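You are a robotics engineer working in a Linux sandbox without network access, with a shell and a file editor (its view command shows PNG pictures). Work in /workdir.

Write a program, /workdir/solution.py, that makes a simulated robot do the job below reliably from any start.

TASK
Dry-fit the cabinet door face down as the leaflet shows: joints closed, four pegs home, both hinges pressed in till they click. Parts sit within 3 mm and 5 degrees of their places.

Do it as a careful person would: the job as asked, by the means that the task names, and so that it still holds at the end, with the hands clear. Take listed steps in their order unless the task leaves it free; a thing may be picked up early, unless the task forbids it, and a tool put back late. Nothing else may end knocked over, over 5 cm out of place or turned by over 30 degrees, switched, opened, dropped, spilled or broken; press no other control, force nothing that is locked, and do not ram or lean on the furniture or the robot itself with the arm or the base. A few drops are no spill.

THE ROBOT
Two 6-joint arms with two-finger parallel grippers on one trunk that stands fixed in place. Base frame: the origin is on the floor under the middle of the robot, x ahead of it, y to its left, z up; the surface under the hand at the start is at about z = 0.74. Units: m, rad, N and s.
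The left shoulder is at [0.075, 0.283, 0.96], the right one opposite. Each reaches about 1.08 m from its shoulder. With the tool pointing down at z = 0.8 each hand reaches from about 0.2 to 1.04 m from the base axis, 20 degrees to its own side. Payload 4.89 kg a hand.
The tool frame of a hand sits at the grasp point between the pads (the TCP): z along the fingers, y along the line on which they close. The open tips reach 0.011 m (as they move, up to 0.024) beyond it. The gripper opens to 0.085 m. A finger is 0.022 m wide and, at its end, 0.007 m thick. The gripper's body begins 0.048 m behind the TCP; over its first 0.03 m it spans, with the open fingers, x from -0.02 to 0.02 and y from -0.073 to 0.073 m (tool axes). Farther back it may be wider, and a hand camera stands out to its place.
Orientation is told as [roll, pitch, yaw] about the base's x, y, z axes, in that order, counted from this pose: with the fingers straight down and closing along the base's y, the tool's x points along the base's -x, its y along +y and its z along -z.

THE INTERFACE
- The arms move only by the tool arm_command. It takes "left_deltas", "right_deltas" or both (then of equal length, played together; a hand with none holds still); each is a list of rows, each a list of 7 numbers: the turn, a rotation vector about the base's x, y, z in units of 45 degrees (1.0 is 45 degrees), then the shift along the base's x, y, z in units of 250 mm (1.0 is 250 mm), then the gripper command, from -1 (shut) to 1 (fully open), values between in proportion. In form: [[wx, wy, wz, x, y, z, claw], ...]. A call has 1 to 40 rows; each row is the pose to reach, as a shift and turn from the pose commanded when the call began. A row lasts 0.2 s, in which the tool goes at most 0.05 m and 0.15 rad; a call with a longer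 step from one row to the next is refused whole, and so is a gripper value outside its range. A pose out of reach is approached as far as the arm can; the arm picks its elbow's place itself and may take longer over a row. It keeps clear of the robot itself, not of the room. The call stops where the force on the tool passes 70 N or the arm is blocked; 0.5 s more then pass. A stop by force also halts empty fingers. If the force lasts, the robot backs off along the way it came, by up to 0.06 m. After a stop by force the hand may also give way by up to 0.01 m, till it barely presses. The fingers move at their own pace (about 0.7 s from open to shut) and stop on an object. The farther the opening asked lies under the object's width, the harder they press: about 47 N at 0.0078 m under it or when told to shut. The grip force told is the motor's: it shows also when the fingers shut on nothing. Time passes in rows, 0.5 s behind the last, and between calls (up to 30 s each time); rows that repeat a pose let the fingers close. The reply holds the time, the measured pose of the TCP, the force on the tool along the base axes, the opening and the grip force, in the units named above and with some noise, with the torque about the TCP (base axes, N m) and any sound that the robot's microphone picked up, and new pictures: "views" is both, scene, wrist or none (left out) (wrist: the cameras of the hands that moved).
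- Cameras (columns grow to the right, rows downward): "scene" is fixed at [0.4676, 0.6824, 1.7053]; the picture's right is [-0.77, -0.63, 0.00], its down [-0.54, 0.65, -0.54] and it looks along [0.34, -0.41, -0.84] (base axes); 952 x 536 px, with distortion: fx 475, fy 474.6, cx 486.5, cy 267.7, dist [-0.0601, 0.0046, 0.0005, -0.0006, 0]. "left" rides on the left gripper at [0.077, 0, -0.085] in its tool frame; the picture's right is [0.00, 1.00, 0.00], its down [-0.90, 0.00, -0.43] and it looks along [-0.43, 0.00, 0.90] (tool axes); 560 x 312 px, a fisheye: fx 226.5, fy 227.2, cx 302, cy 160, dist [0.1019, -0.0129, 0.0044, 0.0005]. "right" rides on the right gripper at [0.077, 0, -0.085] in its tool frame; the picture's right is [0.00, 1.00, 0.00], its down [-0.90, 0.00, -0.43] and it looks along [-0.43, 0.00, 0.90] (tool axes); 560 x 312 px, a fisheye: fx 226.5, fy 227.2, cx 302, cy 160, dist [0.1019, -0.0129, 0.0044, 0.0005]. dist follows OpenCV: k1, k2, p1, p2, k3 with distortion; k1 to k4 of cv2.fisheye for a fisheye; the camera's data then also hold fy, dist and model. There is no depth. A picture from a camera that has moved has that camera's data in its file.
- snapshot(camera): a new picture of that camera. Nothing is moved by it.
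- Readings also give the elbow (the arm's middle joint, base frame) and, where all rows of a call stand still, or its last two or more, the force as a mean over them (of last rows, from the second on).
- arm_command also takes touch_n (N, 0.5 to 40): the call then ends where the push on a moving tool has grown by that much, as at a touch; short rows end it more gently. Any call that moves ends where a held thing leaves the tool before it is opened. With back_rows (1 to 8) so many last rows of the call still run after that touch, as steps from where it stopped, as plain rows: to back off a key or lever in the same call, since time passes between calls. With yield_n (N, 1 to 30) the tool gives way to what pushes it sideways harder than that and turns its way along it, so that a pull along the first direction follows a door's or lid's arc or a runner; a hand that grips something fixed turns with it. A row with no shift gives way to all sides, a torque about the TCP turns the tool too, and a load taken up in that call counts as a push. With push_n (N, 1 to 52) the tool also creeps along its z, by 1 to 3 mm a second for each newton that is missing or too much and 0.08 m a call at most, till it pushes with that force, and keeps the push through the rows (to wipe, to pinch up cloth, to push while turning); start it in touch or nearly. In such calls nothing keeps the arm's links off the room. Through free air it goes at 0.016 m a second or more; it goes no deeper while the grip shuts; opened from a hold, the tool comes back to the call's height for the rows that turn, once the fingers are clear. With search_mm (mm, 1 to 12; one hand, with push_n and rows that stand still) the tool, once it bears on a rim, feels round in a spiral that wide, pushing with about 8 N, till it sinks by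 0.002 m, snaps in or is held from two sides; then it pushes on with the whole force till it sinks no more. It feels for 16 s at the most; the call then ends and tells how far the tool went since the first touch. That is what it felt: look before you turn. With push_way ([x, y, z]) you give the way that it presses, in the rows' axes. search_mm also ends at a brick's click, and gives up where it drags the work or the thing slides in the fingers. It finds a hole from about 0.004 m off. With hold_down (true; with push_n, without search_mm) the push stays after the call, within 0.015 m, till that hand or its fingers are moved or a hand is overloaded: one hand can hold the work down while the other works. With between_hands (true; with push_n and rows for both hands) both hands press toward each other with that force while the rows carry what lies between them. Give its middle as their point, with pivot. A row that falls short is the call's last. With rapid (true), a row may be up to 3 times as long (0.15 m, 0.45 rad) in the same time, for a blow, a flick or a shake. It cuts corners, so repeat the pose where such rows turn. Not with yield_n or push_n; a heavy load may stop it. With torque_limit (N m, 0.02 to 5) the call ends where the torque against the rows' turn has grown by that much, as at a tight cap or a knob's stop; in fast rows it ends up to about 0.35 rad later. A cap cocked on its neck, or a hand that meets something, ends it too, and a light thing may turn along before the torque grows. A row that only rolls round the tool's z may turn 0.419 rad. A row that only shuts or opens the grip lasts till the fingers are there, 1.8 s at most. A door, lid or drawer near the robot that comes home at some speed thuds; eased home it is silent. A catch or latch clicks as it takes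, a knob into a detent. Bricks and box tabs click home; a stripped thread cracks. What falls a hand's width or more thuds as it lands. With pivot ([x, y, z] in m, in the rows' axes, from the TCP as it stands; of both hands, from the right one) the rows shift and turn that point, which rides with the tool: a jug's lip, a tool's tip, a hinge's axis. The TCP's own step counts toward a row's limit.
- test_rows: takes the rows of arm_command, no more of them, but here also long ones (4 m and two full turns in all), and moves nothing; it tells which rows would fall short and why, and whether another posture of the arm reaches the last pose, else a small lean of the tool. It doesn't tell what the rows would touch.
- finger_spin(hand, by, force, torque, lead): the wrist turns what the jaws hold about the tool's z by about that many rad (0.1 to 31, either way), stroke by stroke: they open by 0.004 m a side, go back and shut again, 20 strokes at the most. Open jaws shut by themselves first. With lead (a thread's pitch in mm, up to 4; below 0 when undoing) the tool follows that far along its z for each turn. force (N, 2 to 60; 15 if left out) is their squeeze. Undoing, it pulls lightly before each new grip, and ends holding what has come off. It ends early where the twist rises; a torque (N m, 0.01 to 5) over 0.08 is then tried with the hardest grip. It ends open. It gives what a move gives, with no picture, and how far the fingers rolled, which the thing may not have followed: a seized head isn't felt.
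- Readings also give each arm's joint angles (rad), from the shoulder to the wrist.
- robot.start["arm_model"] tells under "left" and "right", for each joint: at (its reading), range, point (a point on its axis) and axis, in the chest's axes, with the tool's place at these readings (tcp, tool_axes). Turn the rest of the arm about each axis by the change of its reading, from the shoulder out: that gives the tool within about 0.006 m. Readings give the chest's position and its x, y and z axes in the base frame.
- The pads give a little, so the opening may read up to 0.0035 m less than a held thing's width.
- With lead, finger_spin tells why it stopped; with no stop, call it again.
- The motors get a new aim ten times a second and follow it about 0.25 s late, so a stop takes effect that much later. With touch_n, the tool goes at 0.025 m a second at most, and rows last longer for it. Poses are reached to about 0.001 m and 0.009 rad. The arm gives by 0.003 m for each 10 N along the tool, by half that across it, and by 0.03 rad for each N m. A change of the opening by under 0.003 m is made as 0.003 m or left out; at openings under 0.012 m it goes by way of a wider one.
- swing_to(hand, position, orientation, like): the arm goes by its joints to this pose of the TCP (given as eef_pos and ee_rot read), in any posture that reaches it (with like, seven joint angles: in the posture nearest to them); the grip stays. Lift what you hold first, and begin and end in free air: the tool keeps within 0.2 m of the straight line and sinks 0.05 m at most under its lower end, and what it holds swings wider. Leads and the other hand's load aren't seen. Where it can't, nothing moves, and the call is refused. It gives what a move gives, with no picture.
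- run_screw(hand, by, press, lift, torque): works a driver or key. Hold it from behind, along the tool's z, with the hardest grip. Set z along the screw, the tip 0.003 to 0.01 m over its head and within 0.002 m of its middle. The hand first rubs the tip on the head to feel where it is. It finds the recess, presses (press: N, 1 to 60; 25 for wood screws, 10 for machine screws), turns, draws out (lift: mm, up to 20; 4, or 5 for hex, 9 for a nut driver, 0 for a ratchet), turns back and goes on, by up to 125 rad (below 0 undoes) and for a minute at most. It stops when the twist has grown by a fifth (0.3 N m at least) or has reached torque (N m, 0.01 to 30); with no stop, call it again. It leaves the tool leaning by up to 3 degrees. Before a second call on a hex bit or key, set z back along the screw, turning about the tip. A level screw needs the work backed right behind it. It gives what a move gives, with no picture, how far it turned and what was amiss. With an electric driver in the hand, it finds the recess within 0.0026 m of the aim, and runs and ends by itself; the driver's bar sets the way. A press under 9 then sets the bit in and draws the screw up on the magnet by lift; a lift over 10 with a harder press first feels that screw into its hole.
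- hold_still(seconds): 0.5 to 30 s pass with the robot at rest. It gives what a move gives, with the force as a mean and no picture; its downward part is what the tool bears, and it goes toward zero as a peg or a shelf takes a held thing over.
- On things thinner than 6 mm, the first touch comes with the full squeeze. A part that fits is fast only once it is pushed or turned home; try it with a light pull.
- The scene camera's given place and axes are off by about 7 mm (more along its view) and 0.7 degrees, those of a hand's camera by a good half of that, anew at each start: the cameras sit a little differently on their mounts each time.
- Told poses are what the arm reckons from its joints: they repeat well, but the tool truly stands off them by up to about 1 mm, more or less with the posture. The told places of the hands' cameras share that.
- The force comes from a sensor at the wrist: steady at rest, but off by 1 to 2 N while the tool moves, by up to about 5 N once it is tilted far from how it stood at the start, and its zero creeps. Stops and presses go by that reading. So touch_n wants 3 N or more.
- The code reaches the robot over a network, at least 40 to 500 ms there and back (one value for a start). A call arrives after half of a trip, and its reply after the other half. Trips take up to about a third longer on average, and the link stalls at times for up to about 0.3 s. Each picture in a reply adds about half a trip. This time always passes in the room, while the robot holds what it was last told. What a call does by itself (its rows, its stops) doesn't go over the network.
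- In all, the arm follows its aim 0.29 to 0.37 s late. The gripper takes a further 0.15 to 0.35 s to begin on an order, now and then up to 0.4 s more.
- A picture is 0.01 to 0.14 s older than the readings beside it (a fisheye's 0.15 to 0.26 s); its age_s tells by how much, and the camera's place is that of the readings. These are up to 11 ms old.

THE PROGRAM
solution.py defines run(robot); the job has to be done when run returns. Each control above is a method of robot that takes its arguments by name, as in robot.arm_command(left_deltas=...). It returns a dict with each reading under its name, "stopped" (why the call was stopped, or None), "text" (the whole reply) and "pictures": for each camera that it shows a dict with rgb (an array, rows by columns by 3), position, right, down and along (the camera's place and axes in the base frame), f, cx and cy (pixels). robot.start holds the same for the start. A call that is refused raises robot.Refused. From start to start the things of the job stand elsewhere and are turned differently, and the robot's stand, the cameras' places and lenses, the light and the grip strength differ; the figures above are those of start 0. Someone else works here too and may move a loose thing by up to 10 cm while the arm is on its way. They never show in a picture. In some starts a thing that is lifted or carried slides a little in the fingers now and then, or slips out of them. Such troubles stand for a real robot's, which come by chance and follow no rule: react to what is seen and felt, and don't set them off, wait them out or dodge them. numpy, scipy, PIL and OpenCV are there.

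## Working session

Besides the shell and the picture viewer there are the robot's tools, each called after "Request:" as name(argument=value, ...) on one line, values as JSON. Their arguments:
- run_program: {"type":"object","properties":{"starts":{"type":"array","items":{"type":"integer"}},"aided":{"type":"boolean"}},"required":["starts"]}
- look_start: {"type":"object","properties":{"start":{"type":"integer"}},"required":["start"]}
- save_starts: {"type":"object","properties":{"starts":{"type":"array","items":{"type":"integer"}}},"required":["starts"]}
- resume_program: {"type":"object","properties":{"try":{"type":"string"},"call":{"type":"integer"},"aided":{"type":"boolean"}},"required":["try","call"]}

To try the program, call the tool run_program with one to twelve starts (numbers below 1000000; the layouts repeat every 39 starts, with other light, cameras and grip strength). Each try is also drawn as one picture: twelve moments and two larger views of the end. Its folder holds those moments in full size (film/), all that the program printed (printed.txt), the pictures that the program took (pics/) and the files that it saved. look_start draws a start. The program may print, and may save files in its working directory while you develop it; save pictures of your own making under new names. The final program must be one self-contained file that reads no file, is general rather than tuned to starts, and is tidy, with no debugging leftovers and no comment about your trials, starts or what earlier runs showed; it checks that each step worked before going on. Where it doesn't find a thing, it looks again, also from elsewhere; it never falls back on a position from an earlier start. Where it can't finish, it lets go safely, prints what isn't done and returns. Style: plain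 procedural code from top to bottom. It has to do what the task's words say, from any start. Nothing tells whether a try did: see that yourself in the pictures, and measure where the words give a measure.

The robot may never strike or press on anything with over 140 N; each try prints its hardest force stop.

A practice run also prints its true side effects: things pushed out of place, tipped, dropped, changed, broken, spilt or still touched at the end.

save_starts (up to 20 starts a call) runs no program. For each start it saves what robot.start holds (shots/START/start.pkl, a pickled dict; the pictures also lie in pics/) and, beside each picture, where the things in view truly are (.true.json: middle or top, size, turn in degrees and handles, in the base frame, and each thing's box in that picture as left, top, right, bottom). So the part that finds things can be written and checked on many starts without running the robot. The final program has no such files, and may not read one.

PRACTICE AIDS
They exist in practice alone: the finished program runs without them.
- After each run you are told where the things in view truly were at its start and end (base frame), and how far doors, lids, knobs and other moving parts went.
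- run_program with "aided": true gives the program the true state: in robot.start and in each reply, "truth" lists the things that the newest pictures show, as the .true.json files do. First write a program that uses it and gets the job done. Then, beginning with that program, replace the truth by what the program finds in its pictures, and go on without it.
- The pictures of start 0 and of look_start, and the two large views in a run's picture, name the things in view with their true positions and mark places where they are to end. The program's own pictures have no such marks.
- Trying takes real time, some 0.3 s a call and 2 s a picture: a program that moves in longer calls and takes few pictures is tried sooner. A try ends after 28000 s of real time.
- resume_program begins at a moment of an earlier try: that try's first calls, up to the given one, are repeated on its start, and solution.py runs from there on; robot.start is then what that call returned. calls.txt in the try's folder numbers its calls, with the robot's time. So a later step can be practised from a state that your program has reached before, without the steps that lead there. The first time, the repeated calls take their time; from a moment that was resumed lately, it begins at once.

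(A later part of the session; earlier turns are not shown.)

Request:
run_program(starts=[100,101,102,103,104,105,106,107,108,109,110,111])

```text
start 100: the program ran to its end; ended at 2982 s after 1354 calls; force stops 0; side effects: none; picture: runs/014_start100/film.png
truly, at the start (base frame, m): plain stile middle [0.936, -0.261, 0.758], turned 178.0 degrees; grooved rail middle [0.718, 0.003, 0.758], turned 151.0 degrees; grooved rail middle [0.768, -0.18, 0.758], turned -95.0 degrees; beadboard plank middle [0.735, 0.345, 0.755], turned 0.0 degrees; beadboard plank middle [0.738, 0.44, 0.755], turned 176.0 degrees; beadboard plank middle [0.909, 0.553, 0.755], turned -17.0 degrees; walnut peg middle [0.9, -0.07, 0.769], turned -90.0 degrees; walnut peg middle [0.9, -0.11, 0.769], turned -90.0 degrees; walnut peg middle [0.9, -0.15, 0.769], turned -90.0 degrees; walnut peg middle [0.9, -0.19, 0.769], turned -90.0 degrees; cup hinge middle [0.743, 0.243, 0.761], turned 7.0 degrees; cup hinge middle [0.804, 0.265, 0.761], turned -85.0 degrees; door parts board middle [0.775, 0.13, 0.751], turned -90.0 degrees
truly, at the end (base frame, m): plain stile middle [0.698, 0.13, 0.758], turned 90.0 degrees; grooved rail middle [0.799, 0.005, 0.758], turned 90.0 degrees; grooved rail middle [0.799, 0.254, 0.758], turned -90.0 degrees; beadboard plank middle [0.85, 0.129, 0.761], turned 90.0 degrees; beadboard plank middle [0.8, 0.129, 0.761], turned 90.0 degrees; beadboard plank middle [0.75, 0.13, 0.761], turned -90.0 degrees; walnut peg middle [0.886, 0.004, 0.772], turned -59.0 degrees; walnut peg middle [0.887, 0.254, 0.772], turned -47.0 degrees; walnut peg middle [0.711, 0.254, 0.772], turned -45.0 degrees; walnut peg middle [0.71, 0.004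, 0.772], turned -75.0 degrees; cup hinge middle [0.903, 0.059, 0.795], turned -90.0 degrees; cup hinge middle [0.958, 0.029, 0.769], turned -90.0 degrees
Setback: a finger met something beside the rail
Setback: a part slipped out of the left hand
Setback: a part slipped out of the right hand
Setback: a part slipped out of the left hand
Setback: a part slipped out of the left hand
Setback: a hinge is not where it was
Setback: no hinge is to be seen
Setback: no hinge is to be seen
Setback: no hinge is to be seen
Setback: no hinge is to be seen
Setback: no hinge is to be seen
Setback: no hinge is to be seen
Setback: no hinge is to be seen
Not done: door, hinge

start 101: the program ran to its end; ended at 2257 s after 1050 calls; force stops 0; side effects: none; picture: runs/014_start101/film.png
truly, at the start (base frame, m): plain stile middle [0.869, -0.328, 0.757], turned 18.0 degrees; grooved rail middle [0.698, 0.019, 0.758], turned 172.0 degrees; grooved rail middle [0.735, -0.17, 0.758], turned 90.0 degrees; beadboard plank middle [0.712, 0.257, 0.755], turned 22.0 degrees; beadboard plank middle [0.717, 0.46, 0.755], turned -22.0 degrees; beadboard plank middle [0.83, 0.584, 0.753], turned -10.0 degrees; walnut peg middle [0.9, -0.07, 0.769], turned -90.0 degrees; walnut peg middle [0.9, -0.11, 0.769], turned -90.0 degrees; walnut peg middle [0.9, -0.15, 0.769], turned -90.0 degrees; walnut peg middle [0.9, -0.19, 0.769], turned -90.0 degrees; cup hinge middle [0.914, 0.345, 0.761], turned 20.0 degrees; cup hinge middle [0.946, 0.458, 0.759], turned -136.0 degrees; door parts board middle [0.775, 0.13, 0.751], turned -90.0 degrees
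truly, at the end (base frame, m): plain stile middle [0.697, 0.094, 0.758], turned 90.0 degrees; grooved rail middle [0.799, -0.03, 0.758], turned 91.0 degrees; grooved rail middle [0.799, 0.22, 0.758], turned -89.0 degrees; beadboard plank middle [0.85, 0.096, 0.761], turned 90.0 degrees; beadboard plank middle [0.75, 0.095, 0.761], turned -90.0 degrees; beadboard plank middle [0.8, 0.095, 0.761], turned -90.0 degrees; walnut peg middle [0.887, 0.222, 0.772], turned -78.0 degrees; walnut peg middle [0.887, -0.029, 0.772], turned -49.0 degrees; walnut peg middle [0.711, 0.219, 0.772], turned -45.0 degrees; walnut peg middle [0.71, -0.031, 0.772], turned 165.0 degrees; cup hinge middle [0.903, 0.026, 0.795], turned -90.0 degrees; cup hinge middle [0.798, 0.237, 0.778], turned -48.0 degrees
Setback: a part slipped out of the left hand
Setback: a part slipped out of the left hand
Setback: no plank is to be seen
Setback: a part slipped out of the right hand
Setback: a part slipped out of the right hand
Setback: a peg is not where it was
Setback: a peg is not where it was
Setback: a peg is not where it was
Setback: a peg is not where it was
Setback: a part slipped out of the left hand
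Setback: the hinge stile is not where it was
Setback: the hinge stile is not where it was
Setback: the hinge stile is not where it was
Not done: door, hinge

start 102: the program ran to its end; ended at 1692 s after 821 calls; force stops 0; side effects: none; picture: runs/014_start102/film.png
truly, at the start (base frame, m): plain stile middle [0.718, -0.264, 0.758], turned -82.0 degrees; grooved rail middle [0.73, -0.008, 0.758], turned 83.0 degrees; grooved rail middle [0.653, 0.203, 0.758], turned -135.0 degrees; beadboard plank middle [0.735, 0.395, 0.755], turned 0.0 degrees; beadboard plank middle [0.735, 0.48, 0.755], turned 0.0 degrees; beadboard plank middle [0.735, 0.565, 0.755], turned 0.0 degrees; walnut peg middle [0.9, -0.02, 0.769], turned -90.0 degrees; walnut peg middle [0.9, -0.06, 0.769], turned -90.0 degrees; walnut peg middle [0.9, -0.1, 0.769], turned -90.0 degrees; walnut peg middle [0.9, -0.14, 0.769], turned -90.0 degrees; cup hinge middle [0.943, 0.608, 0.757], turned -177.0 degrees; cup hinge middle [0.737, 0.323, 0.761], turned 53.0 degrees; door parts board middle [0.775, 0.18, 0.751], turned -90.0 degrees
truly, at the end (base frame, m): plain stile middle [0.699, 0.178, 0.758], turned 90.0 degrees; grooved rail middle [0.799, 0.054, 0.758], turned 90.0 degrees; grooved rail middle [0.799, 0.304, 0.758], turned -90.0 degrees; beadboard plank middle [0.85, 0.179, 0.761], turned 90.0 degrees; beadboard plank middle [0.8, 0.179, 0.761], turned -90.0 degrees; beadboard plank middle [0.75, 0.179, 0.761], turned -90.0 degrees; walnut peg middle [0.887, 0.054, 0.772], turned -105.0 degrees; walnut peg middle [0.887, 0.304, 0.772], turned -75.0 degrees; walnut peg middle [0.711, 0.303, 0.772], turned -45.0 degrees; walnut peg middle [0.712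, 0.053, 0.772], turned -75.0 degrees; cup hinge middle [0.903, 0.249, 0.795], turned -90.0 degrees; cup hinge middle [0.903, 0.109, 0.795], turned -90.0 degrees
Setback: a part slipped out of the left hand
Setback: a part slipped out of the left hand
Setback: a part slipped out of the left hand
Setback: there is no way to move the hinge
Setback: a part slipped out of the left hand
Setback: a part slipped out of the left hand

start 103: the program ran to its end; ended at 2154 s after 1102 calls; force stops 0; side effects: none; picture: runs/014_start103/film.png
truly, at the start (base frame, m): plain stile middle [0.757, -0.347, 0.758], turned 156.0 degrees; grooved rail middle [0.735, -0.057, 0.758], turned 9.0 degrees; grooved rail middle [0.735, -0.22, 0.758], turned 90.0 degrees; beadboard plank middle [0.679, 0.208, 0.755], turned 76.0 degrees; beadboard plank middle [0.691, 0.48, 0.755], turned -64.0 degrees; beadboard plank middle [0.92, 0.493, 0.755], turned -11.0 degrees; walnut peg middle [0.9, -0.12, 0.769], turned -90.0 degrees; walnut peg middle [0.9, -0.16, 0.769], turned -90.0 degrees; walnut peg middle [0.9, -0.2, 0.769], turned -90.0 degrees; walnut peg middle [0.9, -0.24, 0.769], turned -90.0 degrees; cup hinge middle [0.82, 0.012, 0.761], turned -65.0 degrees; cup hinge middle [0.934, 0.395, 0.761], turned 0.0 degrees; door parts board middle [0.775, 0.08, 0.751], turned -90.0 degrees; hinge stile middle [0.9, 0.08, 0.758], turned -90.0 degrees
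truly, at the end (base frame, m): plain stile middle [0.698, 0.081, 0.758], turned 90.0 degrees; grooved rail middle [0.799, -0.044, 0.758], turned 90.0 degrees; grooved rail middle [0.799, 0.206, 0.758], turned -90.0 degrees; beadboard plank middle [0.8, 0.081, 0.761], turned 90.0 degrees; beadboard plank middle [0.75, 0.081, 0.761], turned -90.0 degrees; beadboard plank middle [0.85, 0.081, 0.761], turned -90.0 degrees; walnut peg middle [0.887, -0.044, 0.772], turned -59.0 degrees; walnut peg middle [0.887, 0.206, 0.772], turned -88.0 degrees; walnut peg middle [0.711, 0.207, 0.772], turned -44.0 degrees; walnut peg middle [0.742, -0.079, 0.769], turned 73.0 degrees; cup hinge middle [0.836, 0.368, 0.761], turned -60.0 degrees; cup hinge middle [0.95, 0.403, 0.757], turned 37.0 degrees
Setback: a part slipped out of the left hand
Setback: a part slipped out of the left hand
Setback: a part slipped out of the left hand
Setback: no plank is to be seen
Setback: the plank does not enter its joint
Setback: a part slipped out of the right hand
Setback: a peg is not where it was
Setback: a peg is not where it was
Setback: there is no way to move the peg
Setback: a peg is not where it was
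Setback: a peg is not where it was
Setback: there is no way to move the peg
Setback: the left hand does not hold the peg
Not done: door, peg, hinge

start 104: the program ran to its end; ended at 11624 s after 7159 calls; force stops 0; side effects: none; picture: runs/014_start104/film.png
truly, at the start (base frame, m): plain stile middle [0.802, -0.376, 0.756], turned 7.0 degrees; grooved rail middle [0.64, -0.043, 0.758], turned 173.0 degrees; grooved rail middle [0.746, -0.243, 0.758], turned 114.0 degrees; beadboard plank middle [0.735, 0.295, 0.755], turned 0.0 degrees; beadboard plank middle [0.735, 0.38, 0.755], turned 0.0 degrees; beadboard plank middle [0.724, 0.524, 0.755], turned -23.0 degrees; walnut peg middle [0.9, -0.12, 0.769], turned -90.0 degrees; walnut peg middle [0.9, -0.16, 0.769], turned -90.0 degrees; walnut peg middle [0.9, -0.2, 0.769], turned -90.0 degrees; walnut peg middle [0.9, -0.24, 0.769], turned -90.0 degrees; cup hinge middle [0.787, 0.21, 0.761], turned -76.0 degrees; cup hinge middle [0.931, 0.445, 0.761], turned 4.0 degrees; door parts board middle [0.775, 0.08, 0.751], turned -90.0 degrees
truly, at the end (base frame, m): plain stile middle [0.684, 0.078, 0.758], turned 90.0 degrees; grooved rail middle [0.786, -0.044, 0.758], turned 92.0 degrees; grooved rail middle [0.784, 0.206, 0.758], turned -88.0 degrees; beadboard plank middle [0.834, 0.083, 0.761], turned 90.0 degrees; beadboard plank middle [0.784, 0.081, 0.761], turned 90.0 degrees; beadboard plank middle [0.734, 0.079, 0.761], turned -90.0 degrees; walnut peg middle [0.874, -0.041, 0.772], turned -74.0 degrees; walnut peg middle [0.698, -0.047, 0.772], turned 161.0 degrees; walnut peg middle [0.873, 0.209, 0.772], turned -104.0 degrees; walnut peg middle [0.696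, 0.203, 0.772], turned -74.0 degrees; cup hinge middle [0.89, 0.014, 0.795], turned -89.0 degrees; cup hinge middle [0.889, 0.154, 0.795], turned -89.0 degrees
Setback: a part slipped out of the right hand
Setback: a part slipped out of the left hand
Setback: a part slipped out of the left hand
Setback: a part slipped out of the left hand
Setback: a part slipped out of the left hand
Setback: a part slipped out of the left hand
Setback: a part slipped out of the left hand
Setback: a part slipped out of the left hand
Setback: a part slipped out of the left hand
Setback: a part slipped out of the left hand
Setback: a part slipped out of the left hand
Not done: the door is not back in its place
Not done: the door is not back in its place
Not done: the door is not back in its place
Not done: the door is not back in its place
Not done: the door is not back in its place
Not done: the door is not back in its place
Not done: the door is not back in its place

start 105: the program ran to its end; ended at 1475 s after 714 calls; force stops 0; side effects: none; picture: runs/014_start105/film.png
truly, at the start (base frame, m): plain stile middle [0.742, -0.301, 0.758], turned 13.0 degrees; grooved rail middle [0.638, -0.003, 0.758], turned -149.0 degrees; grooved rail middle [0.735, -0.17, 0.758], turned 90.0 degrees; beadboard plank middle [0.662, 0.267, 0.755], turned -47.0 degrees; beadboard plank middle [0.7, 0.42, 0.755], turned -174.0 degrees; beadboard plank middle [0.746, 0.517, 0.755], turned -174.0 degrees; walnut peg middle [0.9, -0.07, 0.769], turned -90.0 degrees; walnut peg middle [0.9, -0.11, 0.769], turned -90.0 degrees; walnut peg middle [0.9, -0.15, 0.769], turned -90.0 degrees; walnut peg middle [0.9, -0.19, 0.769], turned -90.0 degrees; cup hinge middle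 [0.835, 0.341, 0.761], turned -103.0 degrees; cup hinge middle [0.946, 0.465, 0.756], turned -66.0 degrees; door parts board middle [0.775, 0.13, 0.751], turned -90.0 degrees; hinge stile middle [0.9, 0.13, 0.758], turned -90.0 degrees
truly, at the end (base frame, m): plain stile middle [0.698, 0.129, 0.758], turned 90.0 degrees; grooved rail middle [0.799, 0.004, 0.758], turned 90.0 degrees; grooved rail middle [0.799, 0.254, 0.758], turned -90.0 degrees; beadboard plank middle [0.75, 0.129, 0.761], turned 90.0 degrees; beadboard plank middle [0.85, 0.129, 0.761], turned -90.0 degrees; beadboard plank middle [0.8, 0.129, 0.761], turned -90.0 degrees; walnut peg middle [0.887, 0.255, 0.772], turned -76.0 degrees; walnut peg middle [0.887, 0.004, 0.772], turned -60.0 degrees; walnut peg middle [0.71, 0.254, 0.772], turned -45.0 degrees; walnut peg middle [0.711, 0.004, 0.772], turned -75.0 degrees; cup hinge middle [0.903, 0.059, 0.795], turned -90.0 degrees; cup hinge middle [0.903, 0.199, 0.795], turned -90.0 degrees
Setback: a part slipped out of the left hand
Setback: a finger met something beside the rail
Setback: a part slipped out of the left hand
Setback: a part slipped out of the left hand

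start 106: the program ran to its end; ended at 3806 s after 1656 calls; force stops 0; side effects: none; picture: runs/014_start106/film.png
truly, at the start (base frame, m): plain stile middle [0.836, -0.273, 0.758], turned 3.0 degrees; grooved rail middle [0.7, 0.007, 0.758], turned -153.0 degrees; grooved rail middle [0.691, -0.179, 0.758], turned 100.0 degrees; beadboard plank middle [0.662, 0.273, 0.755], turned -78.0 degrees; beadboard plank middle [0.735, 0.43, 0.755], turned 0.0 degrees; beadboard plank middle [0.735, 0.515, 0.755], turned 0.0 degrees; walnut peg middle [0.9, -0.07, 0.769], turned -90.0 degrees; walnut peg middle [0.9, -0.11, 0.769], turned -90.0 degrees; walnut peg middle [0.9, -0.15, 0.769], turned -90.0 degrees; walnut peg middle [0.9, -0.19, 0.769], turned -90.0 degrees; cup hinge middle [0.942, 0.566, 0.757], turned 171.0 degrees; cup hinge middle [0.96, 0.443, 0.757], turned 27.0 degrees; door parts board middle [0.775, 0.13, 0.751], turned -90.0 degrees
truly, at the end (base frame, m): plain stile middle [0.678, 0.131, 0.758], turned 90.0 degrees; grooved rail middle [0.778, 0.002, 0.758], turned 88.0 degrees; grooved rail middle [0.78, 0.252, 0.758], turned -92.0 degrees; beadboard plank middle [0.728, 0.129, 0.761], turned -90.0 degrees; beadboard plank middle [0.828, 0.125, 0.761], turned 90.0 degrees; beadboard plank middle [0.778, 0.127, 0.761], turned -90.0 degrees; walnut peg middle [0.867, -0.001, 0.772], turned -46.0 degrees; walnut peg middle [0.869, 0.248, 0.772], turned 45.0 degrees; walnut peg middle [0.635, -0.056, 0.753], turned -89.0 degrees; walnut peg middle [0.872, -0.057, 0.753], turned -180.0 degrees; cup hinge middle [0.942, 0.566, 0.757], turned 171.0 degrees; cup hinge middle [0.96, 0.443, 0.757], turned 27.0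 degrees
Setback: a finger met something beside the rail
Setback: a part slipped out of the left hand
Setback: a part slipped out of the left hand
Setback: a part slipped out of the right hand
Setback: a part slipped out of the left hand
Setback: the hole for the peg is not to be found
Not done: the door is not back in its place
Not done: the door is not back in its place
Setback: a peg is not where it was
Not done: the door is not back in its place
Setback: a part slipped out of the right hand
Setback: a peg is not where it was
Not done: the door is not back in its place
Not done: the door is not back in its place
Setback: a peg is not where it was
Not done: the door is not back in its place
Not done: the door is not back in its place
Setback: a peg is not where it was
Not done: the door is not back in its place
Not done: the door is not back in its place
Setback: a peg is not where it was
Not done: the door is not back in its place
Not done: the door is not back in its place
Setback: the right hand did not get where it was sent
Not done: door, peg, hinge

start 107: the program ran to its end; ended at 1512 s after 745 calls; force stops 0; side effects: none; picture: runs/014_start107/film.png
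truly, at the start (base frame, m): plain stile middle [0.775, -0.205, 0.758], turned 0.0 degrees; grooved rail middle [0.676, 0.055, 0.758], turned -33.0 degrees; grooved rail middle [0.762, -0.104, 0.758], turned 89.0 degrees; beadboard plank middle [0.735, 0.395, 0.755], turned 0.0 degrees; beadboard plank middle [0.735, 0.48, 0.755], turned 0.0 degrees; beadboard plank middle [0.701, 0.561, 0.755], turned -172.0 degrees; walnut peg middle [0.9, -0.02, 0.769], turned -90.0 degrees; walnut peg middle [0.9, -0.06, 0.769], turned -90.0 degrees; walnut peg middle [0.9, -0.1, 0.769], turned -90.0 degrees; walnut peg middle [0.9, -0.14, 0.769], turned -90.0 degrees; cup hinge middle [0.826, 0.275, 0.761], turned 161.0 degrees; cup hinge middle [0.951, 0.57, 0.76], turned -28.0 degrees; door parts board middle [0.775, 0.18, 0.751], turned -90.0 degrees; hinge stile middle [0.9, 0.18, 0.758], turned -90.0 degrees; cabinet door leaflet middle [1.067, 0.171, 0.873], turned -91.0 degrees
truly, at the end (base frame, m): plain stile middle [0.697, 0.186, 0.758], turned 90.0 degrees; grooved rail middle [0.799, 0.058, 0.758], turned 88.0 degrees; grooved rail middle [0.799, 0.308, 0.758], turned -92.0 degrees; beadboard plank middle [0.85, 0.181, 0.761], turned 90.0 degrees; beadboard plank middle [0.8, 0.182, 0.761], turned 90.0 degrees; beadboard plank middle [0.75, 0.184, 0.761], turned -90.0 degrees; walnut peg middle [0.887, 0.055, 0.772], turned -105.0 degrees; walnut peg middle [0.887, 0.305, 0.772], turned -75.0 degrees; walnut peg middle [0.711, 0.311, 0.772], turned -45.0 degrees; walnut peg middle [0.71, 0.06, 0.772], turned -75.0 degrees; cup hinge middle [0.903, 0.11, 0.795], turned -90.0 degrees; cup hinge middle [0.903, 0.25, 0.795], turned -90.0 degrees
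Setback: a part slipped out of the left hand
Not done: the door is not back in its place
Setback: a part slipped out of the left hand
Not done: the door is not back in its place
Not done: the door is not back in its place

start 108: the program ran to its end; ended at 1440 s after 720 calls; force stops 0; side effects: none; picture: runs/014_start108/film.png
truly, at the start (base frame, m): plain stile middle [0.874, -0.223, 0.756], turned 0.0 degrees; grooved rail middle [0.737, 0.114, 0.758], turned -49.0 degrees; grooved rail middle [0.735, -0.07, 0.758], turned 90.0 degrees; beadboard plank middle [0.741, 0.354, 0.755], turned -53.0 degrees; beadboard plank middle [0.735, 0.53, 0.755], turned 0.0 degrees; beadboard plank middle [0.735, 0.615, 0.755], turned 0.0 degrees; walnut peg middle [0.9, 0.03, 0.769], turned -90.0 degrees; walnut peg middle [0.9, -0.01, 0.769], turned -90.0 degrees; walnut peg middle [0.9, -0.05, 0.769], turned -90.0 degrees; walnut peg middle [0.9, -0.09, 0.769], turned -90.0 degrees; cup hinge middle [0.911, 0.554, 0.761], turned 110.0 degrees; cup hinge middle [0.933, 0.66, 0.757], turned -177.0 degrees; door parts board middle [0.775, 0.23, 0.751], turned -90.0 degrees
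truly, at the end (base frame, m): plain stile middle [0.698, 0.23, 0.758], turned 90.0 degrees; grooved rail middle [0.799, 0.106, 0.758], turned 90.0 degrees; grooved rail middle [0.799, 0.355, 0.758], turned -90.0 degrees; beadboard plank middle [0.75, 0.231, 0.761], turned 90.0 degrees; beadboard plank middle [0.85, 0.231, 0.761], turned -90.0 degrees; beadboard plank middle [0.8, 0.23, 0.761], turned -90.0 degrees; walnut peg middle [0.887, 0.105, 0.772], turned -75.0 degrees; walnut peg middle [0.887, 0.355, 0.772], turned -75.0 degrees; walnut peg middle [0.711, 0.355, 0.772], turned -75.0 degrees; walnut peg middle [0.711, 0.105, 0.772], turned -59.0 degrees; cup hinge middle [0.903, 0.16, 0.795], turned -90.0 degrees; cup hinge middle [0.903, 0.3, 0.795], turned -90.0 degrees
Setback: a part slipped out of the left hand
Setback: a part slipped out of the left hand
Setback: a part slipped out of the left hand
Setback: a part slipped out of the left hand

start 109: the program ran to its end; ended at 3584 s after 1565 calls; force stops 0; side effects: door hinge1 on the floor; picture: runs/014_start109/film.png
truly, at the start (base frame, m): plain stile middle [0.723, -0.294, 0.758], turned 159.0 degrees; grooved rail middle [0.74, -0.154, 0.758], turned -104.0 degrees; grooved rail middle [0.677, 0.005, 0.758], turned 98.0 degrees; beadboard plank middle [0.735, 0.345, 0.755], turned 0.0 degrees; beadboard plank middle [0.735, 0.43, 0.755], turned 0.0 degrees; beadboard plank middle [0.702, 0.575, 0.755], turned 48.0 degrees; walnut peg middle [0.9, -0.07, 0.769], turned -90.0 degrees; walnut peg middle [0.9, -0.11, 0.769], turned -90.0 degrees; walnut peg middle [0.9, -0.15, 0.769], turned -90.0 degrees; walnut peg middle [0.9, -0.19, 0.769], turned -90.0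 degrees; cup hinge middle [0.873, 0.586, 0.755], turned -88.0 degrees; cup hinge middle [0.634, 0.257, 0.761], turned -65.0 degrees; door parts board middle [0.775, 0.13, 0.751], turned -90.0 degrees; hinge stile middle [0.9, 0.13, 0.758], turned -90.0 degrees
truly, at the end (base frame, m): plain stile middle [0.698, 0.129, 0.758], turned 90.0 degrees; grooved rail middle [0.799, 0.254, 0.758], turned -90.0 degrees; grooved rail middle [0.799, 0.004, 0.758], turned 90.0 degrees; beadboard plank middle [0.85, 0.129, 0.761], turned 90.0 degrees; beadboard plank middle [0.8, 0.129, 0.761], turned 90.0 degrees; beadboard plank middle [0.75, 0.129, 0.761], turned -90.0 degrees; walnut peg middle [0.887, 0.004, 0.772], turned -76.0 degrees; walnut peg middle [0.711, 0.004, 0.772], turned 136.0 degrees; walnut peg middle [0.887, 0.254, 0.772], turned -33.0 degrees; walnut peg middle [0.711, 0.254, 0.772], turned -60.0 degrees; cup hinge middle [0.885, 0.638, 0.752], turned -60.0 degrees; cup hinge middle [0.655, -0.041, 0.016], turned -57.0 degrees
Setback: a part slipped out of the left hand
Setback: a part slipped out of the right hand
Setback: a part slipped out of the left hand
Setback: a part slipped out of the right hand
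Setback: a part slipped out of the right hand
Setback: a part slipped out of the right hand
Setback: a part slipped out of the right hand
Setback: a peg is not where it was
Setback: a peg is not where it was
Setback: a peg is not where it was
Setback: a peg is not where it was
Setback: a peg is not where it was
Setback: there is no way to move the peg
Not done: door, peg, hinge

start 110: the program ran to its end; ended at 3010 s after 1097 calls; force stops 0; side effects: door plank0 on the floor; picture: runs/014_start110/film.png
truly, at the start (base frame, m): plain stile middle [0.775, -0.255, 0.758], turned 0.0 degrees; grooved rail middle [0.69, -0.026, 0.758], turned -66.0 degrees; grooved rail middle [0.735, -0.17, 0.758], turned 90.0 degrees; beadboard plank middle [0.687, 0.264, 0.755], turned 1.0 degrees; beadboard plank middle [0.756, 0.518, 0.755], turned -59.0 degrees; beadboard plank middle [0.689, 0.355, 0.755], turned 175.0 degrees; walnut peg middle [0.9, -0.07, 0.769], turned -90.0 degrees; walnut peg middle [0.9, -0.11, 0.769], turned -90.0 degrees; walnut peg middle [0.9, -0.15, 0.769], turned -90.0 degrees; walnut peg middle [0.9, -0.19, 0.769], turned -90.0 degrees; cup hinge middle [0.93, 0.426, 0.757], turned -80.0 degrees; cup hinge middle [0.896, 0.509, 0.761], turned -3.0 degrees; door parts board middle [0.775, 0.13, 0.751], turned -90.0 degrees
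truly, at the end (base frame, m): plain stile middle [0.775, -0.255, 0.758], turned 0.0 degrees; grooved rail middle [0.799, 0.005, 0.758], turned 90.0 degrees; grooved rail middle [0.799, 0.254, 0.758], turned -90.0 degrees; beadboard plank middle [0.665, -0.306, 0.006], turned 142.0 degrees; beadboard plank middle [0.8, 0.129, 0.761], turned -90.0 degrees; beadboard plank middle [0.85, 0.129, 0.761], turned -90.0 degrees; walnut peg middle [0.9, -0.07, 0.769], turned -90.0 degrees; walnut peg middle [0.9, -0.11, 0.769], turned -90.0 degrees; walnut peg middle [0.9, -0.15, 0.769], turned -90.0 degrees; walnut peg middle [0.9, -0.19, 0.769], turned -90.0 degrees; cup hinge middle [0.93, 0.426, 0.757], turned -80.0 degrees; cup hinge middle [0.896, 0.508, 0.761], turned -3.0 degrees
Setback: a finger met something beside the rail
Setback: a part slipped out of the left hand
Setback: a part slipped out of the left hand
Setback: no plank is to be seen
Setback: no plank is to be seen
Setback: no plank is to be seen
Setback: no plank is to be seen
Setback: no plank is to be seen
Setback: no plank is to be seen
Setback: no plank is to be seen
Setback: no plank is to be seen
Setback: no plank is to be seen
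Setback: no plank is to be seen
Not done: plank, plain stile, door, peg, hinge

start 111: the program crashed; ended at 1330 s after 663 calls; force stops 0; side effects: none; picture: runs/014_start111/film.png
truly, at the start (base frame, m): plain stile middle [0.821, -0.289, 0.758], turned 19.0 degrees; grooved rail middle [0.645, 0.157, 0.758], turned 169.0 degrees; grooved rail middle [0.739, -0.018, 0.758], turned 106.0 degrees; beadboard plank middle [0.781, 0.344, 0.755], turned 167.0 degrees; beadboard plank middle [0.735, 0.43, 0.755], turned 0.0 degrees; beadboard plank middle [0.686, 0.567, 0.755], turned 156.0 degrees; walnut peg middle [0.9, -0.07, 0.769], turned -90.0 degrees; walnut peg middle [0.9, -0.11, 0.769], turned -90.0 degrees; walnut peg middle [0.9, -0.15, 0.769], turned -90.0 degrees; walnut peg middle [0.9, -0.19, 0.769], turned -90.0 degrees; cup hinge middle [0.95, 0.381, 0.756], turned -76.0 degrees; cup hinge middle [0.817, 0.224, 0.761], turned -7.0 degrees; door parts board middle [0.775, 0.13, 0.751], turned -90.0 degrees
truly, at the end (base frame, m): plain stile middle [0.698, 0.129, 0.758], turned 90.0 degrees; grooved rail middle [0.799, 0.254, 0.758], turned -90.0 degrees; grooved rail middle [0.798, 0.004, 0.758], turned 90.0 degrees; beadboard plank middle [0.749, 0.129, 0.761], turned 90.0 degrees; beadboard plank middle [0.849, 0.13, 0.761], turned 90.0 degrees; beadboard plank middle [0.799, 0.13, 0.761], turned 90.0 degrees; walnut peg middle [0.886, 0.004, 0.772], turned -59.0 degrees; walnut peg middle [0.887, 0.254, 0.772], turned 29.0 degrees; walnut peg middle [0.636, -0.03, 0.753], turned -115.0 degrees; walnut peg middle [0.729, 0.254, 0.772], turned 89.0 degrees; cup hinge middle [0.951, 0.381, 0.756], turned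 -76.0 degrees; cup hinge middle [0.903, 0.485, 0.761], turned 30.0 degrees; door parts board middle [0.775, 0.13, 0.751], turned -90.0 degrees; hinge stile middle [0.899, 0.129, 0.758], turned -90.0 degrees; cabinet door leaflet middle [1.065, 0.13, 0.873], turned -90.0 degrees
Setback: a part slipped out of the left hand
Setback: a part slipped out of the right hand
Setback: a part slipped out of the right hand
Setback: a part slipped out of the left hand
Traceback (most recent call last):
  File "solution.py", line 1651, in run
    fit_all(steps[0])
    ~~~~~~~^^^^^^^^^^
  File "solution.py", line 1627, in fit_all
    (close_joint if kind in WOOD else press_on_top)(part)
    ~~~~~~~~~~~~~~~~~~~~~~~~~~~~~~~~~~~~~~~~~~~~~~~^^^^^^
  File "solution.py", line 1587, in press_on_top
    parts.remove(part)
    ~~~~~~~~~~~~^^^^^^
ValueError: The truth value of an array with more than one element is ambiguous. Use a.any() or a.all()
```

```bash
cd /workdir; for s in 107; do echo == $s; grep -n "^##" runs/014_start$s/trace.txt | grep -v "line up\|remeasure\|candidates\|found\|press " | cut -c1-220 | sed -n '1,200p' | grep -n "step\|TROUBLE\|INJECT\|gap\|door off\|pushed\|rail ends\|slid" | cut -d: -f3- | head -90; done
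```

```text
== 107
## [0 0s] ==== step hinge stile cpu 0
## [48 90s] ==== step hinge stile cpu 58
## [48 90s] ==== step rail cpu 58
## [74 169s] slid rail 0 0 in by 10.2 F [-1.3  0.7  1.9]
## [75 173s] slid on, left -0.7 F [-1.5  0.3  0.3]
## [77 177s] ==== step rail cpu 60
## [81 181s] gap rail [[-0.7, -0.7], [-0.3, 0.0]] door [-0.   0.1  0. ] 0.11deg
## [124 275s] slid rail 0 0 in by 10.5 F [-0.3  0.3 -0.2]
## [125 280s] slid on, left -0.5 F [-3.1  0.   0.1]
## [127 283s] ==== step rail cpu 71
## [131 288s] gap rail [[-0.1, -0.1], [-0.1, -0.1]] door [0.6 0.5 0. ] -0.10deg
## [131 288s] ==== step plank cpu 72
## [147 319s] rail ends apart 250.9 [array([-190.6, -125.6,    0. ]), array([-190.8,  125.4,    0. ])]
## [157 341s] slid plank 0 0 in by 10.0 F [-0.4  0.1 -0.8]
## [159 351s] slid on, left 18.4 F [-0.3  0.7 -0.3]
## [165 367s] pushed plank left [ 0.4 -0.2  0.3] -0.06deg F [-1.2  0.  -0.3]
## [166 369s] ==== step plank cpu 74
## [170 374s] gap plank [[-0.4, -0.2], [-0.1, -0.1]] door [0.4 0.5 0. ] -0.01deg
## [186 405s] rail ends apart 250.4 [array([-190.4, -125. ,    0. ]), array([-190.6,  125.5,    0. ])]
## [194 426s] slid plank 0 0 in by 11.0 F [-0.6  0.3 -0.9]
## [195 431s] slid on, left 18.8 F [-0.4  0.  -0.8]
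## [201 448s] pushed plank left [ 0.5  0.2 -0.2] -0.06deg F [-1.2  0.1 -0.5]
## [202 449s] ==== step plank cpu 77
## [206 454s] gap plank [[-0.4, -0.2], [-0.8, -0.8]] door [0.6 0.5 0. ] -0.08deg
## [222 485s] rail ends apart 250.1 [array([-190.4, -124.8,    0. ]), array([-190.5,  125.3,    0. ])]
## [232 508s] slid plank 0 0 in by 10.0 F [-0.6  0.3 -0.7]
## [233 510s] slid on, left 17.3 F [-0.5  0.1 -0.3]
## [239 526s] pushed plank left [ 0.3 -0.4 -0.2] 0.06deg F [-1.7  0.2 -0.1]
## [240 528s] ==== step plank cpu 80
## [246 535s] gap plank [[-0.4, -0.2], [0.2, 0.2]] door [0.5 0.7 0. ] -0.09deg
## [246 535s] ==== step plain stile cpu 81
## [264 578s] rail ends apart 249.9 [array([-190.5, -125. ,    0. ]), array([-191. ,  124.9,   -0. ])]
## [274 600s] slid plain stile 0 0 in by 10.5 F [-0.7  0.6 -0.3]
## [274 600s] slid on, left 17.5 F [-0.7  0.6 -0.3]
## [280 615s] pushed plain stile left [0.7 0.1 0.6] -0.06deg F [-0.9  0.4 -0.3]
## [281 617s] ==== step plain stile cpu 83
## [287 624s] gap plain stile [[-0.3, -0.6], [0.0, 0.0]] door [0.5 0.6 0. ] -0.03deg
## [293 632s] door off [[[0.6, 0.6], [0.8, 0.8]], [[0.5, 0.6], [0.5, 0.6]]]
## [293 632s] ==== step peg cpu 85
## [308 657s] TROUBLE a part slipped out of the left hand
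## [341 737s] door off [[[1.9, 2.5], [4.3, 1.1]], [[-0.2, 2.1], [-0.2, 2.1]]]
## [352 763s] door off [[[0.6, -0.3], [0.6, -0.1]], [[-0.6, -5.1], [-0.6, -5.1]]]
## [362 783s] door off [[[0.4, -1.1], [0.6, -0.4]], [[0.9, 6.1], [0.9, 6.1]]]
## [372 803s] door off [[[0.6, -0.2], [0.6, -1.2]], [[-0.2, -3.4], [-0.2, -3.4]]]
## [382 823s] door off [[[0.4, -1.1], [0.8, -0.8]], [[1.4, 7.6], [1.4, 7.6]]]
## [382 823s] ==== step peg cpu 126
## [412 869s] ==== step peg cpu 130
## [443 918s] ==== step peg cpu 133
## [476 975s] ==== step peg cpu 135
## [505 1020s] ==== step peg cpu 137
## [505 1020s] ==== step hinge cpu 137
## [531 1080s] INJECT hinge 8 11
## [532 1083s] TROUBLE a part slipped out of the left hand
## [565 1153s] door off [[[0.9, 0.6], [4.1, -1.0]], [[0.8, 7.9], [0.8, 7.9]]]
## [576 1180s] door off [[[0.4, -0.6], [0.8, -0.4]], [[0.2, -5.4], [0.2, -5.4]]]
## [586 1200s] door off [[[0.4, -0.5], [0.6, 0.2]], [[0.6, 5.3], [0.6, 5.3]]]
## [596 1220s] door off [[[0.5, -0.6], [0.8, -0.6]], [[-0.3, -5.7], [-0.3, -5.7]]]
## [606 1240s] door off [[[0.4, -0.5], [0.6, -0.5]], [[0.3, 5.9], [0.3, 5.9]]]
## [606 1240s] ==== step hinge cpu 178
## [651 1328s] ==== step hinge cpu 186
## [698 1419s] ==== step hinge cpu 194
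## [704 1427s] door off [[[0.5, -0.6], [1.1, -0.0]], [[0.1, 5.9], [0.1, 5.9]]]
## [714 1447s] door off [[[1.0, -0.4], [0.6, -0.3]], [[0.1, -5.6], [0.1, -5.6]]]
## [724 1467s] door off [[[0.4, -0.4], [1.1, -0.0]], [[0.3, 4.5], [0.3, 4.5]]]
## [734 1487s] door off [[[0.9, -0.3], [0.6, -0.6]], [[0.1, -5.8], [0.1, -5.8]]]
## [744 1508s] door off [[[0.8, -0.5], [0.7, -0.5]], [[-0.1, 6.2], [-0.1, 6.2]]]
```

```bash
cd /workdir; awk '/^29[3-9] |^3[0-1][0-9] |^34[0-9] |^35[0-9] |\[(29[3-9]|3[01][0-9]|34[0-9]|35[0-9]) /' runs/014_start107/trace.txt | cut -c1-230; grep -h "door off" runs/012*/trace.txt | head -30
```

```text
## [293 632s] remeasure hinge stile 0.97 328 moved [ 0.2 -0.   0. ] -0.01deg
## [293 632s] remeasure plain stile 0.99 121 moved [-0.2 -0.  -0. ] 0.01deg
## [293 632s] door off [[[0.6, 0.6], [0.8, 0.8]], [[0.5, 0.6], [0.5, 0.6]]]
## [293 632s] ==== step peg cpu 85
294 636.4 l n=6  e=[ 0.2  0.4 -0.2] p=[0.8871, 0.1433, 0.8448] r=[-0.002, 0.004, -0.002] F=[-0.6, 0.6, 0.0] w=0.0851  
296 638.8 l n=5  e=[ 0.7 -0.  -0.6] p=[0.8743, 0.0554, 0.8432] r=[0.0, -0.169, 0.0] F=[0.2, 1.0, 0.2] w=0.0851  
## [297 639s] remeasure hinge stile 0.99 264 moved [-0.2 -0.1  0. ] 0.04deg
## [297 639s] take peg [ 0.9004 -0.0208  0.769 ] yaw -15.1 lean 0.0 left cost 1.8 tool [ 0.895 -0.019  0.801] [  0. -20. -15.] -> [0.883 0.058 0.804] [  0. -20. -30.] True
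298 641.5 l n=6  e=[-0.   0.3 -0.3] p=[0.8981, 0.1096, 0.885] r=[-0.004, -0.349, -0.265] F=[-0.4, -0.2, 0.4] w=0.0213  
300 644.5 l n=8  e=[ 0.   0.5 -0.6] p=[0.8331, -0.1316, 0.8847] r=[-0.002, -0.349, -0.263] F=[0.0, 0.3, 0.9] w=0.0213  
302 646.9 l n=5  e=[-0.1  0.8 -0.4] p=[0.8655, -0.0106, 0.8849] r=[-0.004, -0.349, -0.263] F=[0.1, -0.3, 0.6] w=0.0213  
## [303 647s] confirm peg 0.82 peg [ 0.8997 -0.0196  0.769 ] yaw -14.9 lean 0.0 moved [-0.7  1.2 -0. ] 0.15deg
304 649.0 l n=3  e=[ 0.   0.7 -0.6] p=[0.8854, -0.015, 0.8265] r=[-0.003, -0.347, -0.263] F=[-0.1, 0.1, 1.4] w=0.0213  
305 651.5 l n=8 {'touch_n': 7} e=[-0.1  0.4 -0.8] p=[0.8945, -0.0178, 0.8] r=[-0.004, -0.349, -0.264] F=[0.0, 0.3, 1.5] w=0.0213  
306 653.5 l n=2  e=[-0.   0.5 -0.4] p=[0.8946, -0.0177, 0.8004] r=[-0.003, -0.349, -0.255] F=[-0.2, 0.3, 1.3] w=0.0076  
307 655.0 l n=3  e=[-0.   0.3 -0.7] p=[0.8946, -0.0179, 0.8301] r=[-0.004, -0.347, -0.255] F=[-0.1, 0.3, 0.5] w=0.0076  
308 656.8 l n=6  e=[0. 0. 0.] p=[0.883, 0.0577, 0.8378] r=[0.002, -0.351, -0.522] F=[0.1, -0.2, 0.5] w=0.0000 stopped in row 5 (left hand): the held thing left the tool; the commanded pose is now the measured one 
## [308 657s] STOPPED stopped in row 5 (left hand): the held thing left the tool; the commanded pose is now the measured one
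## [308 657s] TROUBLE a part slipped out of the left hand
309 658.4 l n=2  e=[0.1 0.4 0. ] p=[0.8831, 0.0581, 0.8378] r=[0.001, -0.349, -0.52] F=[0.2, -0.1, 0.8] w=0.0108  
310 659.9 l n=3  e=[ 0.1 -0.5 -0.1] p=[0.8622, 0.0691, 0.9034] r=[0.001, -0.349, -0.52] F=[0.0, 0.0, 0.7] w=0.0108  
311 664.6 l n=19  e=[0.1 0.2 0.6] p=[0.6601, 0.7002, 1.0206] r=[0.002, 0.0, 0.349] F=[-0.2, 0.5, 0.0] w=0.0851  
313 667.5 l n=8  e=[ 0.1  0.2 -0.2] p=[0.6601, 0.4702, 1.0198] r=[0.002, 0.0, 0.349] F=[-0.1, 1.0, -0.4] w=0.0851  
315 670.3 l n=8  e=[ 0.1 -0.3  0.2] p=[0.6601, 0.2297, 1.0202] r=[0.003, -0.001, 0.347] F=[-0.4, 1.2, -0.3] w=0.0851  
317 672.7 l n=6  e=[0.1 0.2 0. ] p=[0.8201, 0.2302, 1.02] r=[0.002, -0.084, 0.347] F=[-0.3, 0.5, 0.1] w=0.0851  
319 675.6 l n=8  e=[-0.2 -0.2  0.3] p=[0.8198, 0.4698, 1.0203] r=[0.002, -0.084, 0.347] F=[-0.3, 0.5, 0.1] w=0.0851  
340 737.0 r n=6  e=[ 0.   0.7 -0.4] p=[0.7741, 0.2253, 0.8454] r=[-0.005, -0.522, 0.009] F=[-1.0, 0.4, 0.4] w=0.0851  
## [341 737s] remeasure hinge stile 0.78 386 moved [ 2.7 -0.6  0. ] -0.45deg
## [341 737s] remeasure hinge stile 0.78 386 moved [ 2.7 -0.6  0. ] -0.45deg
## [341 737s] remeasure hinge stile 0.78 386 moved [ 2.7 -0.6  0. ] -0.45deg
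## [341 737s] remeasure plain stile 0.72 103 moved [1.1 1.5 0. ] -0.28deg
## [341 737s] remeasure plain stile 0.72 103 moved [1.1 1.5 0. ] -0.28deg
## [341 737s] remeasure plain stile 0.72 103 moved [1.1 1.5 0. ] -0.28deg
## [341 737s] door off [[[1.9, 2.5], [4.3, 1.1]], [[-0.2, 2.1], [-0.2, 2.1]]]
342 743.7 r n=24  e=[-0.6  0.9 -0.8] p=[0.5194, -0.5491, 1.0592] r=[0.002, -0.002, 0.007] F=[0.0, 0.4, -0.3] w=0.0851  
343 747.1 l n=12  e=[ 0.1 -0.1 -0. ] p=[0.7386, 0.3463, 0.8112] r=[-0.004, 0.002, 0.002] F=[0.2, 0.7, 0.4] w=0.0000  
344 749.6 l n=8 {'touch_n': 7} e=[ 0.3 -0.2 -0.2] p=[0.7388, 0.3462, 0.781] r=[-0.004, 0.002, 0.002] F=[-0.1, 0.8, 0.8] w=0.0000  
345 753.1 l n=13 {'touch_n': 8} e=[0.  1.  1.5] p=[0.7385, 0.3373, 0.7827] r=[-0.002, 0.0, 0.002] F=[-0.4, 4.3, 2.3] w=0.0000  
346 754.8 l n=4  e=[ 0.1 -0.1 -0.2] p=[0.7386, 0.3412, 0.831] r=[-0.004, 0.0, 0.002] F=[0.1, 0.5, -0.5] w=0.0000  
347 757.7 l n=9  e=[-0.5  0.2  0.1] p=[0.8528, 0.1102, 0.8631] r=[0.002, 0.0, 0.002] F=[-0.4, 0.7, 0.2] w=0.0851  
349 760.5 l n=6  e=[-0.1 -0.3  0.1] p=[0.7237, 0.1806, 0.8631] r=[0.002, 0.0, 0.002] F=[0.3, 0.6, 0.1] w=0.0851  
351 763.3 l n=6  e=[-0.1  0.5 -0.1] p=[0.8541, 0.2505, 0.8629] r=[0.002, 0.0, 0.002] F=[-0.3, 0.9, 0.0] w=0.0851  
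## [352 763s] remeasure hinge stile 0.99 331 moved [-2.5 -0.4  0. ] 0.44deg
## [352 763s] remeasure plain stile 0.42 94 moved [ 0.8 -0.2 -0. ] 0.32deg
## [352 763s] remeasure plain stile 0.99 117 moved [-2.  -7.2 -0. ] 0.30deg
## [352 763s] door off [[[0.6, -0.3], [0.6, -0.1]], [[-0.6, -5.1], [-0.6, -5.1]]]
353 766.9 l n=10  e=[0.2 0.1 0.2] p=[0.739, 0.0103, 0.8114] r=[-0.002, 0.002, 0.004] F=[0.1, 0.6, 0.2] w=0.0000  
354 769.4 l n=8 {'touch_n': 7} e=[0.1 0.3 0.2] p=[0.7389, 0.0105, 0.7814] r=[-0.002, 0.002, 0.004] F=[-0.3, 1.0, 0.5] w=0.0000  
355 773.7 l n=17 {'touch_n': 8} e=[-0.6 -1.   0.6] p=[0.7382, 0.0227, 0.7818] r=[-0.003, 0.002, 0.004] F=[-0.5, -2.9, 2.0] w=0.0000  
356 775.4 l n=4  e=[0.1 0.  0.2] p=[0.7389, 0.0187, 0.8314] r=[-0.002, 0.0, 0.004] F=[0.1, 0.5, -0.6] w=0.0000  
357 777.9 l n=7  e=[0.2 0.4 0.6] p=[0.8515, 0.1097, 0.8636] r=[-0.002, 0.002, 0.004] F=[-0.3, 0.6, -0.3] w=0.0851  
359 780.6 l n=6  e=[-0.5  0.1  0.1] p=[0.7208, 0.1793, 0.8631] r=[-0.002, 0.002, 0.004] F=[-0.1, 0.7, 0.0] w=0.0851  
## [396 908s] door off [[0.5, 0.6, 0.9, 1.1], [-0.5, -0.5, -1.1, -1.1]]
## [559 1218s] door off [[1.1, 1.6, 1.4, 1.1], [-0.6, -0.6, -1.5, -1.5]]
## [659 1426s] door off [[1.4, 1.5, 1.2, 1.0], [-0.2, -0.2, -1.6, -1.6]]
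## [726 1560s] door off [[0.7, 0.4, 0.2, 0.6], [0.1, 0.1, -1.2, -1.2]]
## [296 683s] door off [[0.6, 1.1, 1.2, 1.2], [-0.1, -0.1, 0.7, 0.7]]
## [564 1201s] door off [[1.2, 0.9, -0.3, 0.5], [0.8, 0.8, -0.3, -0.3]]
## [378 944s] door off [[0.6, 1.1, 0.8, 0.8], [0.6, 0.6, 0.4, 0.4]]
## [485 1162s] door off [[1.6, 1.5, 1.3, 1.4], [1.0, 1.0, 0.6, 0.6]]
## [651 1505s] door off [[0.7, 1.1, 0.7, -0.0], [1.0, 1.0, 0.3, 0.3]]
## [704 1616s] door off [[0.4, 1.0, -0.4, -0.9], [1.4, 1.4, 0.6, 0.6]]
## [375 731s] door off [[0.6, 0.6, 1.1, 1.1], [-0.2, -0.2, 0.6, 0.6]]
## [608 1091s] door off [[0.3, 1.0, 0.8, 0.5], [-0.0, -0.0, 0.7, 0.7]]
```

```bash
cd /workdir; cat dev/t_v.py; for s in 104 106; do echo == $s; grep "^##" runs/014_start$s/trace.txt | grep "TROUBLE\|INJECT\|door off" | cut -c1-150 | head -24; done
```

```text
import sys,glob,pickle,os
import numpy as np,cv2
for f in sorted(glob.glob('/workdir/src/[a-z]_*.py')): exec(compile(open(f).read(),f,'exec'))
np.set_printoptions(precision=4,suppress=True,linewidth=200)
def log(*a): print(*a)
def describe(part):
    if "pose" not in part: return part["kind"]
    T = part["pose"]; return "%s %s yaw %.1f lean %.1f" % (part["kind"], T[:3, 3], yaw_of(T) / DEG, lean_of(T) / DEG)
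def offset_mm(a, b):
    return "%s %.2fdeg" % (((b[:3, 3] - a[:3, 3]) * 1000).round(1), turn_vector(b[:3, :3] @ a[:3, :3].T)[2] / DEG)
def lv(run,n,keep=False):
    """load a debug view; sets parts, mounts, state"""
    d=pickle.load(open(glob.glob('/workdir/runs/%s/v%04d.pkl'%(run,n))[0],'rb'))
    pic=d['pic'];pic['rgb']=cv2.imdecode(pic['rgb'],1);readings.update(d['rd'])
    if not keep:
        mounts.update(d['mounts']);parts[:]=d['parts'];state['place']=d['place'];state.update(d.get('state',{}))
    v=make_view(d['h'],pic,tool(d['h']),readings[d['h']+'_width']);v['rgb']=pic['rgb'];v['n']=n
    return v
def nums(run): return sorted(int(f[-8:-4]) for f in glob.glob('/workdir/runs/%s/v*.pkl'%run))
def show(v,ps=(),centre=None,half=60,k=5,cols=((255,0,0),(0,255,0),(0,128,255),(255,255,0))):
    im=v['rgb']
    if centre is None: x0=y0=0;k=k if k!=5 else 2;crop=im
    else:
        c=project(v,np.array(centre)[None])[0];x0=int(np.clip(c[0]-half,0,im.shape[1]-2*half));y0=int(np.clip(c[1]-half,0,im.shape[0]-2*half));crop=im[y0:y0+2*half,x0:x0+2*half]
    out=cv2.resize(crop,None,fx=k,fy=k,interpolation=cv2.INTER_CUBIC)
    for i,p in enumerate(ps):
        q=outline(p,v)[0]
        if len(q):
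            for u in project(v,q): cv2.circle(out,(int((u[0]-x0+.5)*k),int((u[1]-y0+.5)*k)),1,cols[i%len(cols)],-1)
    cv2.putText(out,str(v['n']),(4,14),0,.5,(255,255,0),1)
    return out
def sheet(ims,cols,f='/tmp/a.png'):
    ims=list(ims)
    while len(ims)%cols: ims.append(0*ims[0])
    cv2.imwrite(f,np.vstack([np.hstack(ims[i:i+cols]) for i in range(0,len(ims),cols)])[...,::-1])
== 104
## [62 140s] INJECT rail 14 15
## [63 145s] TROUBLE a part slipped out of the right hand
## [134 291s] INJECT hinge 1 4
## [135 292s] TROUBLE a part slipped out of the left hand
## [399 814s] door off [[[0.5, 1.3], [0.8, 1.3]], [[0.2, 0.7], [0.2, 0.7]]]
## [460 914s] INJECT peg 10 12
## [461 918s] TROUBLE a part slipped out of the left hand
## [494 985s] door off [[[-1.3, -0.1], [-0.8, -0.3]], [[1.2, 1.7], [1.2, 1.7]]]
## [505 1009s] door off [[[0.8, 0.7], [0.8, 0.8]], [[-4.4, -4.3], [-4.4, -4.3]]]
## [516 1032s] door off [[[-0.7, -0.7], [-1.0, 0.4]], [[4.0, 3.4], [4.0, 3.4]]]
## [527 1054s] INJECT peg 16 19
## [528 1059s] TROUBLE a part slipped out of the left hand
## [561 1128s] door off [[[-0.3, -0.8], [-1.1, 0.3]], [[3.8, 3.2], [3.8, 3.2]]]
## [587 1180s] door off [[[0.2, 0.4], [0.8, -0.5]], [[-5.0, -2.9], [-5.0, -2.9]]]
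## [598 1204s] door off [[[-0.6, -1.7], [-0.8, -1.1]], [[6.0, -0.0], [6.0, -0.0]]]
## [1407 2418s] INJECT peg 3 4
## [1408 2420s] TROUBLE a part slipped out of the left hand
## [1441 2488s] door off [[[-1.0, -1.9], [-1.3, -1.3]], [[6.0, -0.0], [6.0, -0.0]]]
## [1467 2534s] INJECT peg 2 4
## [1468 2536s] TROUBLE a part slipped out of the left hand
## [1501 2609s] door off [[[-0.6, -1.9], [-1.1, -1.3]], [[6.1, 0.1], [6.1, 0.1]]]
## [2899 4705s] TROUBLE a part slipped out of the left hand
## [2932 4774s] door off [[[-0.9, -1.6], [-0.6, -1.1]], [[5.9, -0.3], [5.9, -0.3]]]
## [4205 6697s] TROUBLE a part slipped out of the left hand
== 106
## [55 146s] TROUBLE a finger met something beside the rail
## [139 353s] INJECT rail 12 15
## [140 357s] TROUBLE a part slipped out of the left hand
## [285 707s] INJECT plank 4 7
## [286 710s] TROUBLE a part slipped out of the left hand
## [408 1002s] door off [[[0.7, 0.8], [0.7, 1.0]], [[0.6, -0.2], [0.6, -0.2]]]
## [450 1080s] INJECT peg 0 3
## [451 1081s] TROUBLE a part slipped out of the right hand
## [485 1161s] door off [[[0.4, 1.2], [0.7, 0.6]], [[-0.3, -0.3], [-0.3, -0.3]]]
## [520 1235s] INJECT peg 0 1
## [521 1237s] TROUBLE a part slipped out of the left hand
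## [554 1316s] door off [[[0.2, 1.2], [0.7, 0.6]], [[-0.4, -0.4], [-0.4, -0.4]]]
## [671 1527s] TROUBLE the hole for the peg is not to be found
## [734 1682s] door off [[[0.9, -0.4], [0.8, 0.3]], [[7.4, 1.4], [7.4, 1.4]]]
## [745 1711s] door off [[[-0.2, -1.3], [-0.1, -1.2]], [[-5.8, 0.6], [-5.8, 0.6]]]
## [757 1736s] door off [[[-1.1, -2.1], [-0.7, -2.0]], [[6.3, 1.0], [6.3, 1.0]]]
## [767 1758s] door off [[[-1.8, -2.7], [-1.2, -3.0]], [[-6.7, -0.1], [-6.7, -0.1]]]
## [778 1782s] door off [[[-2.9, -3.2], [-1.5, -4.1]], [[5.9, 1.0], [5.8, 1.0]]]
## [788 1798s] door off [[[-3.0, -3.5], [-1.9, -4.3]], [[5.8, 0.9], [5.8, 0.9]]]
## [798 1819s] door off [[[-3.4, -3.6], [-2.3, -4.5]], [[-6.1, 0.3], [-6.1, 0.3]]]
## [809 1842s] door off [[[-4.4, -4.7], [-3.3, -5.5]], [[6.5, 1.5], [6.5, 1.5]]]
## [819 1864s] door off [[[-5.4, -5.2], [-3.8, -6.3]], [[-6.1, 0.9], [-6.1, 0.9]]]
## [830 1886s] door off [[[-6.0, -6.1], [-4.5, -7.6]], [[6.7, 2.2], [6.7, 2.2]]]
## [840 1903s] TROUBLE a peg is not where it was
```

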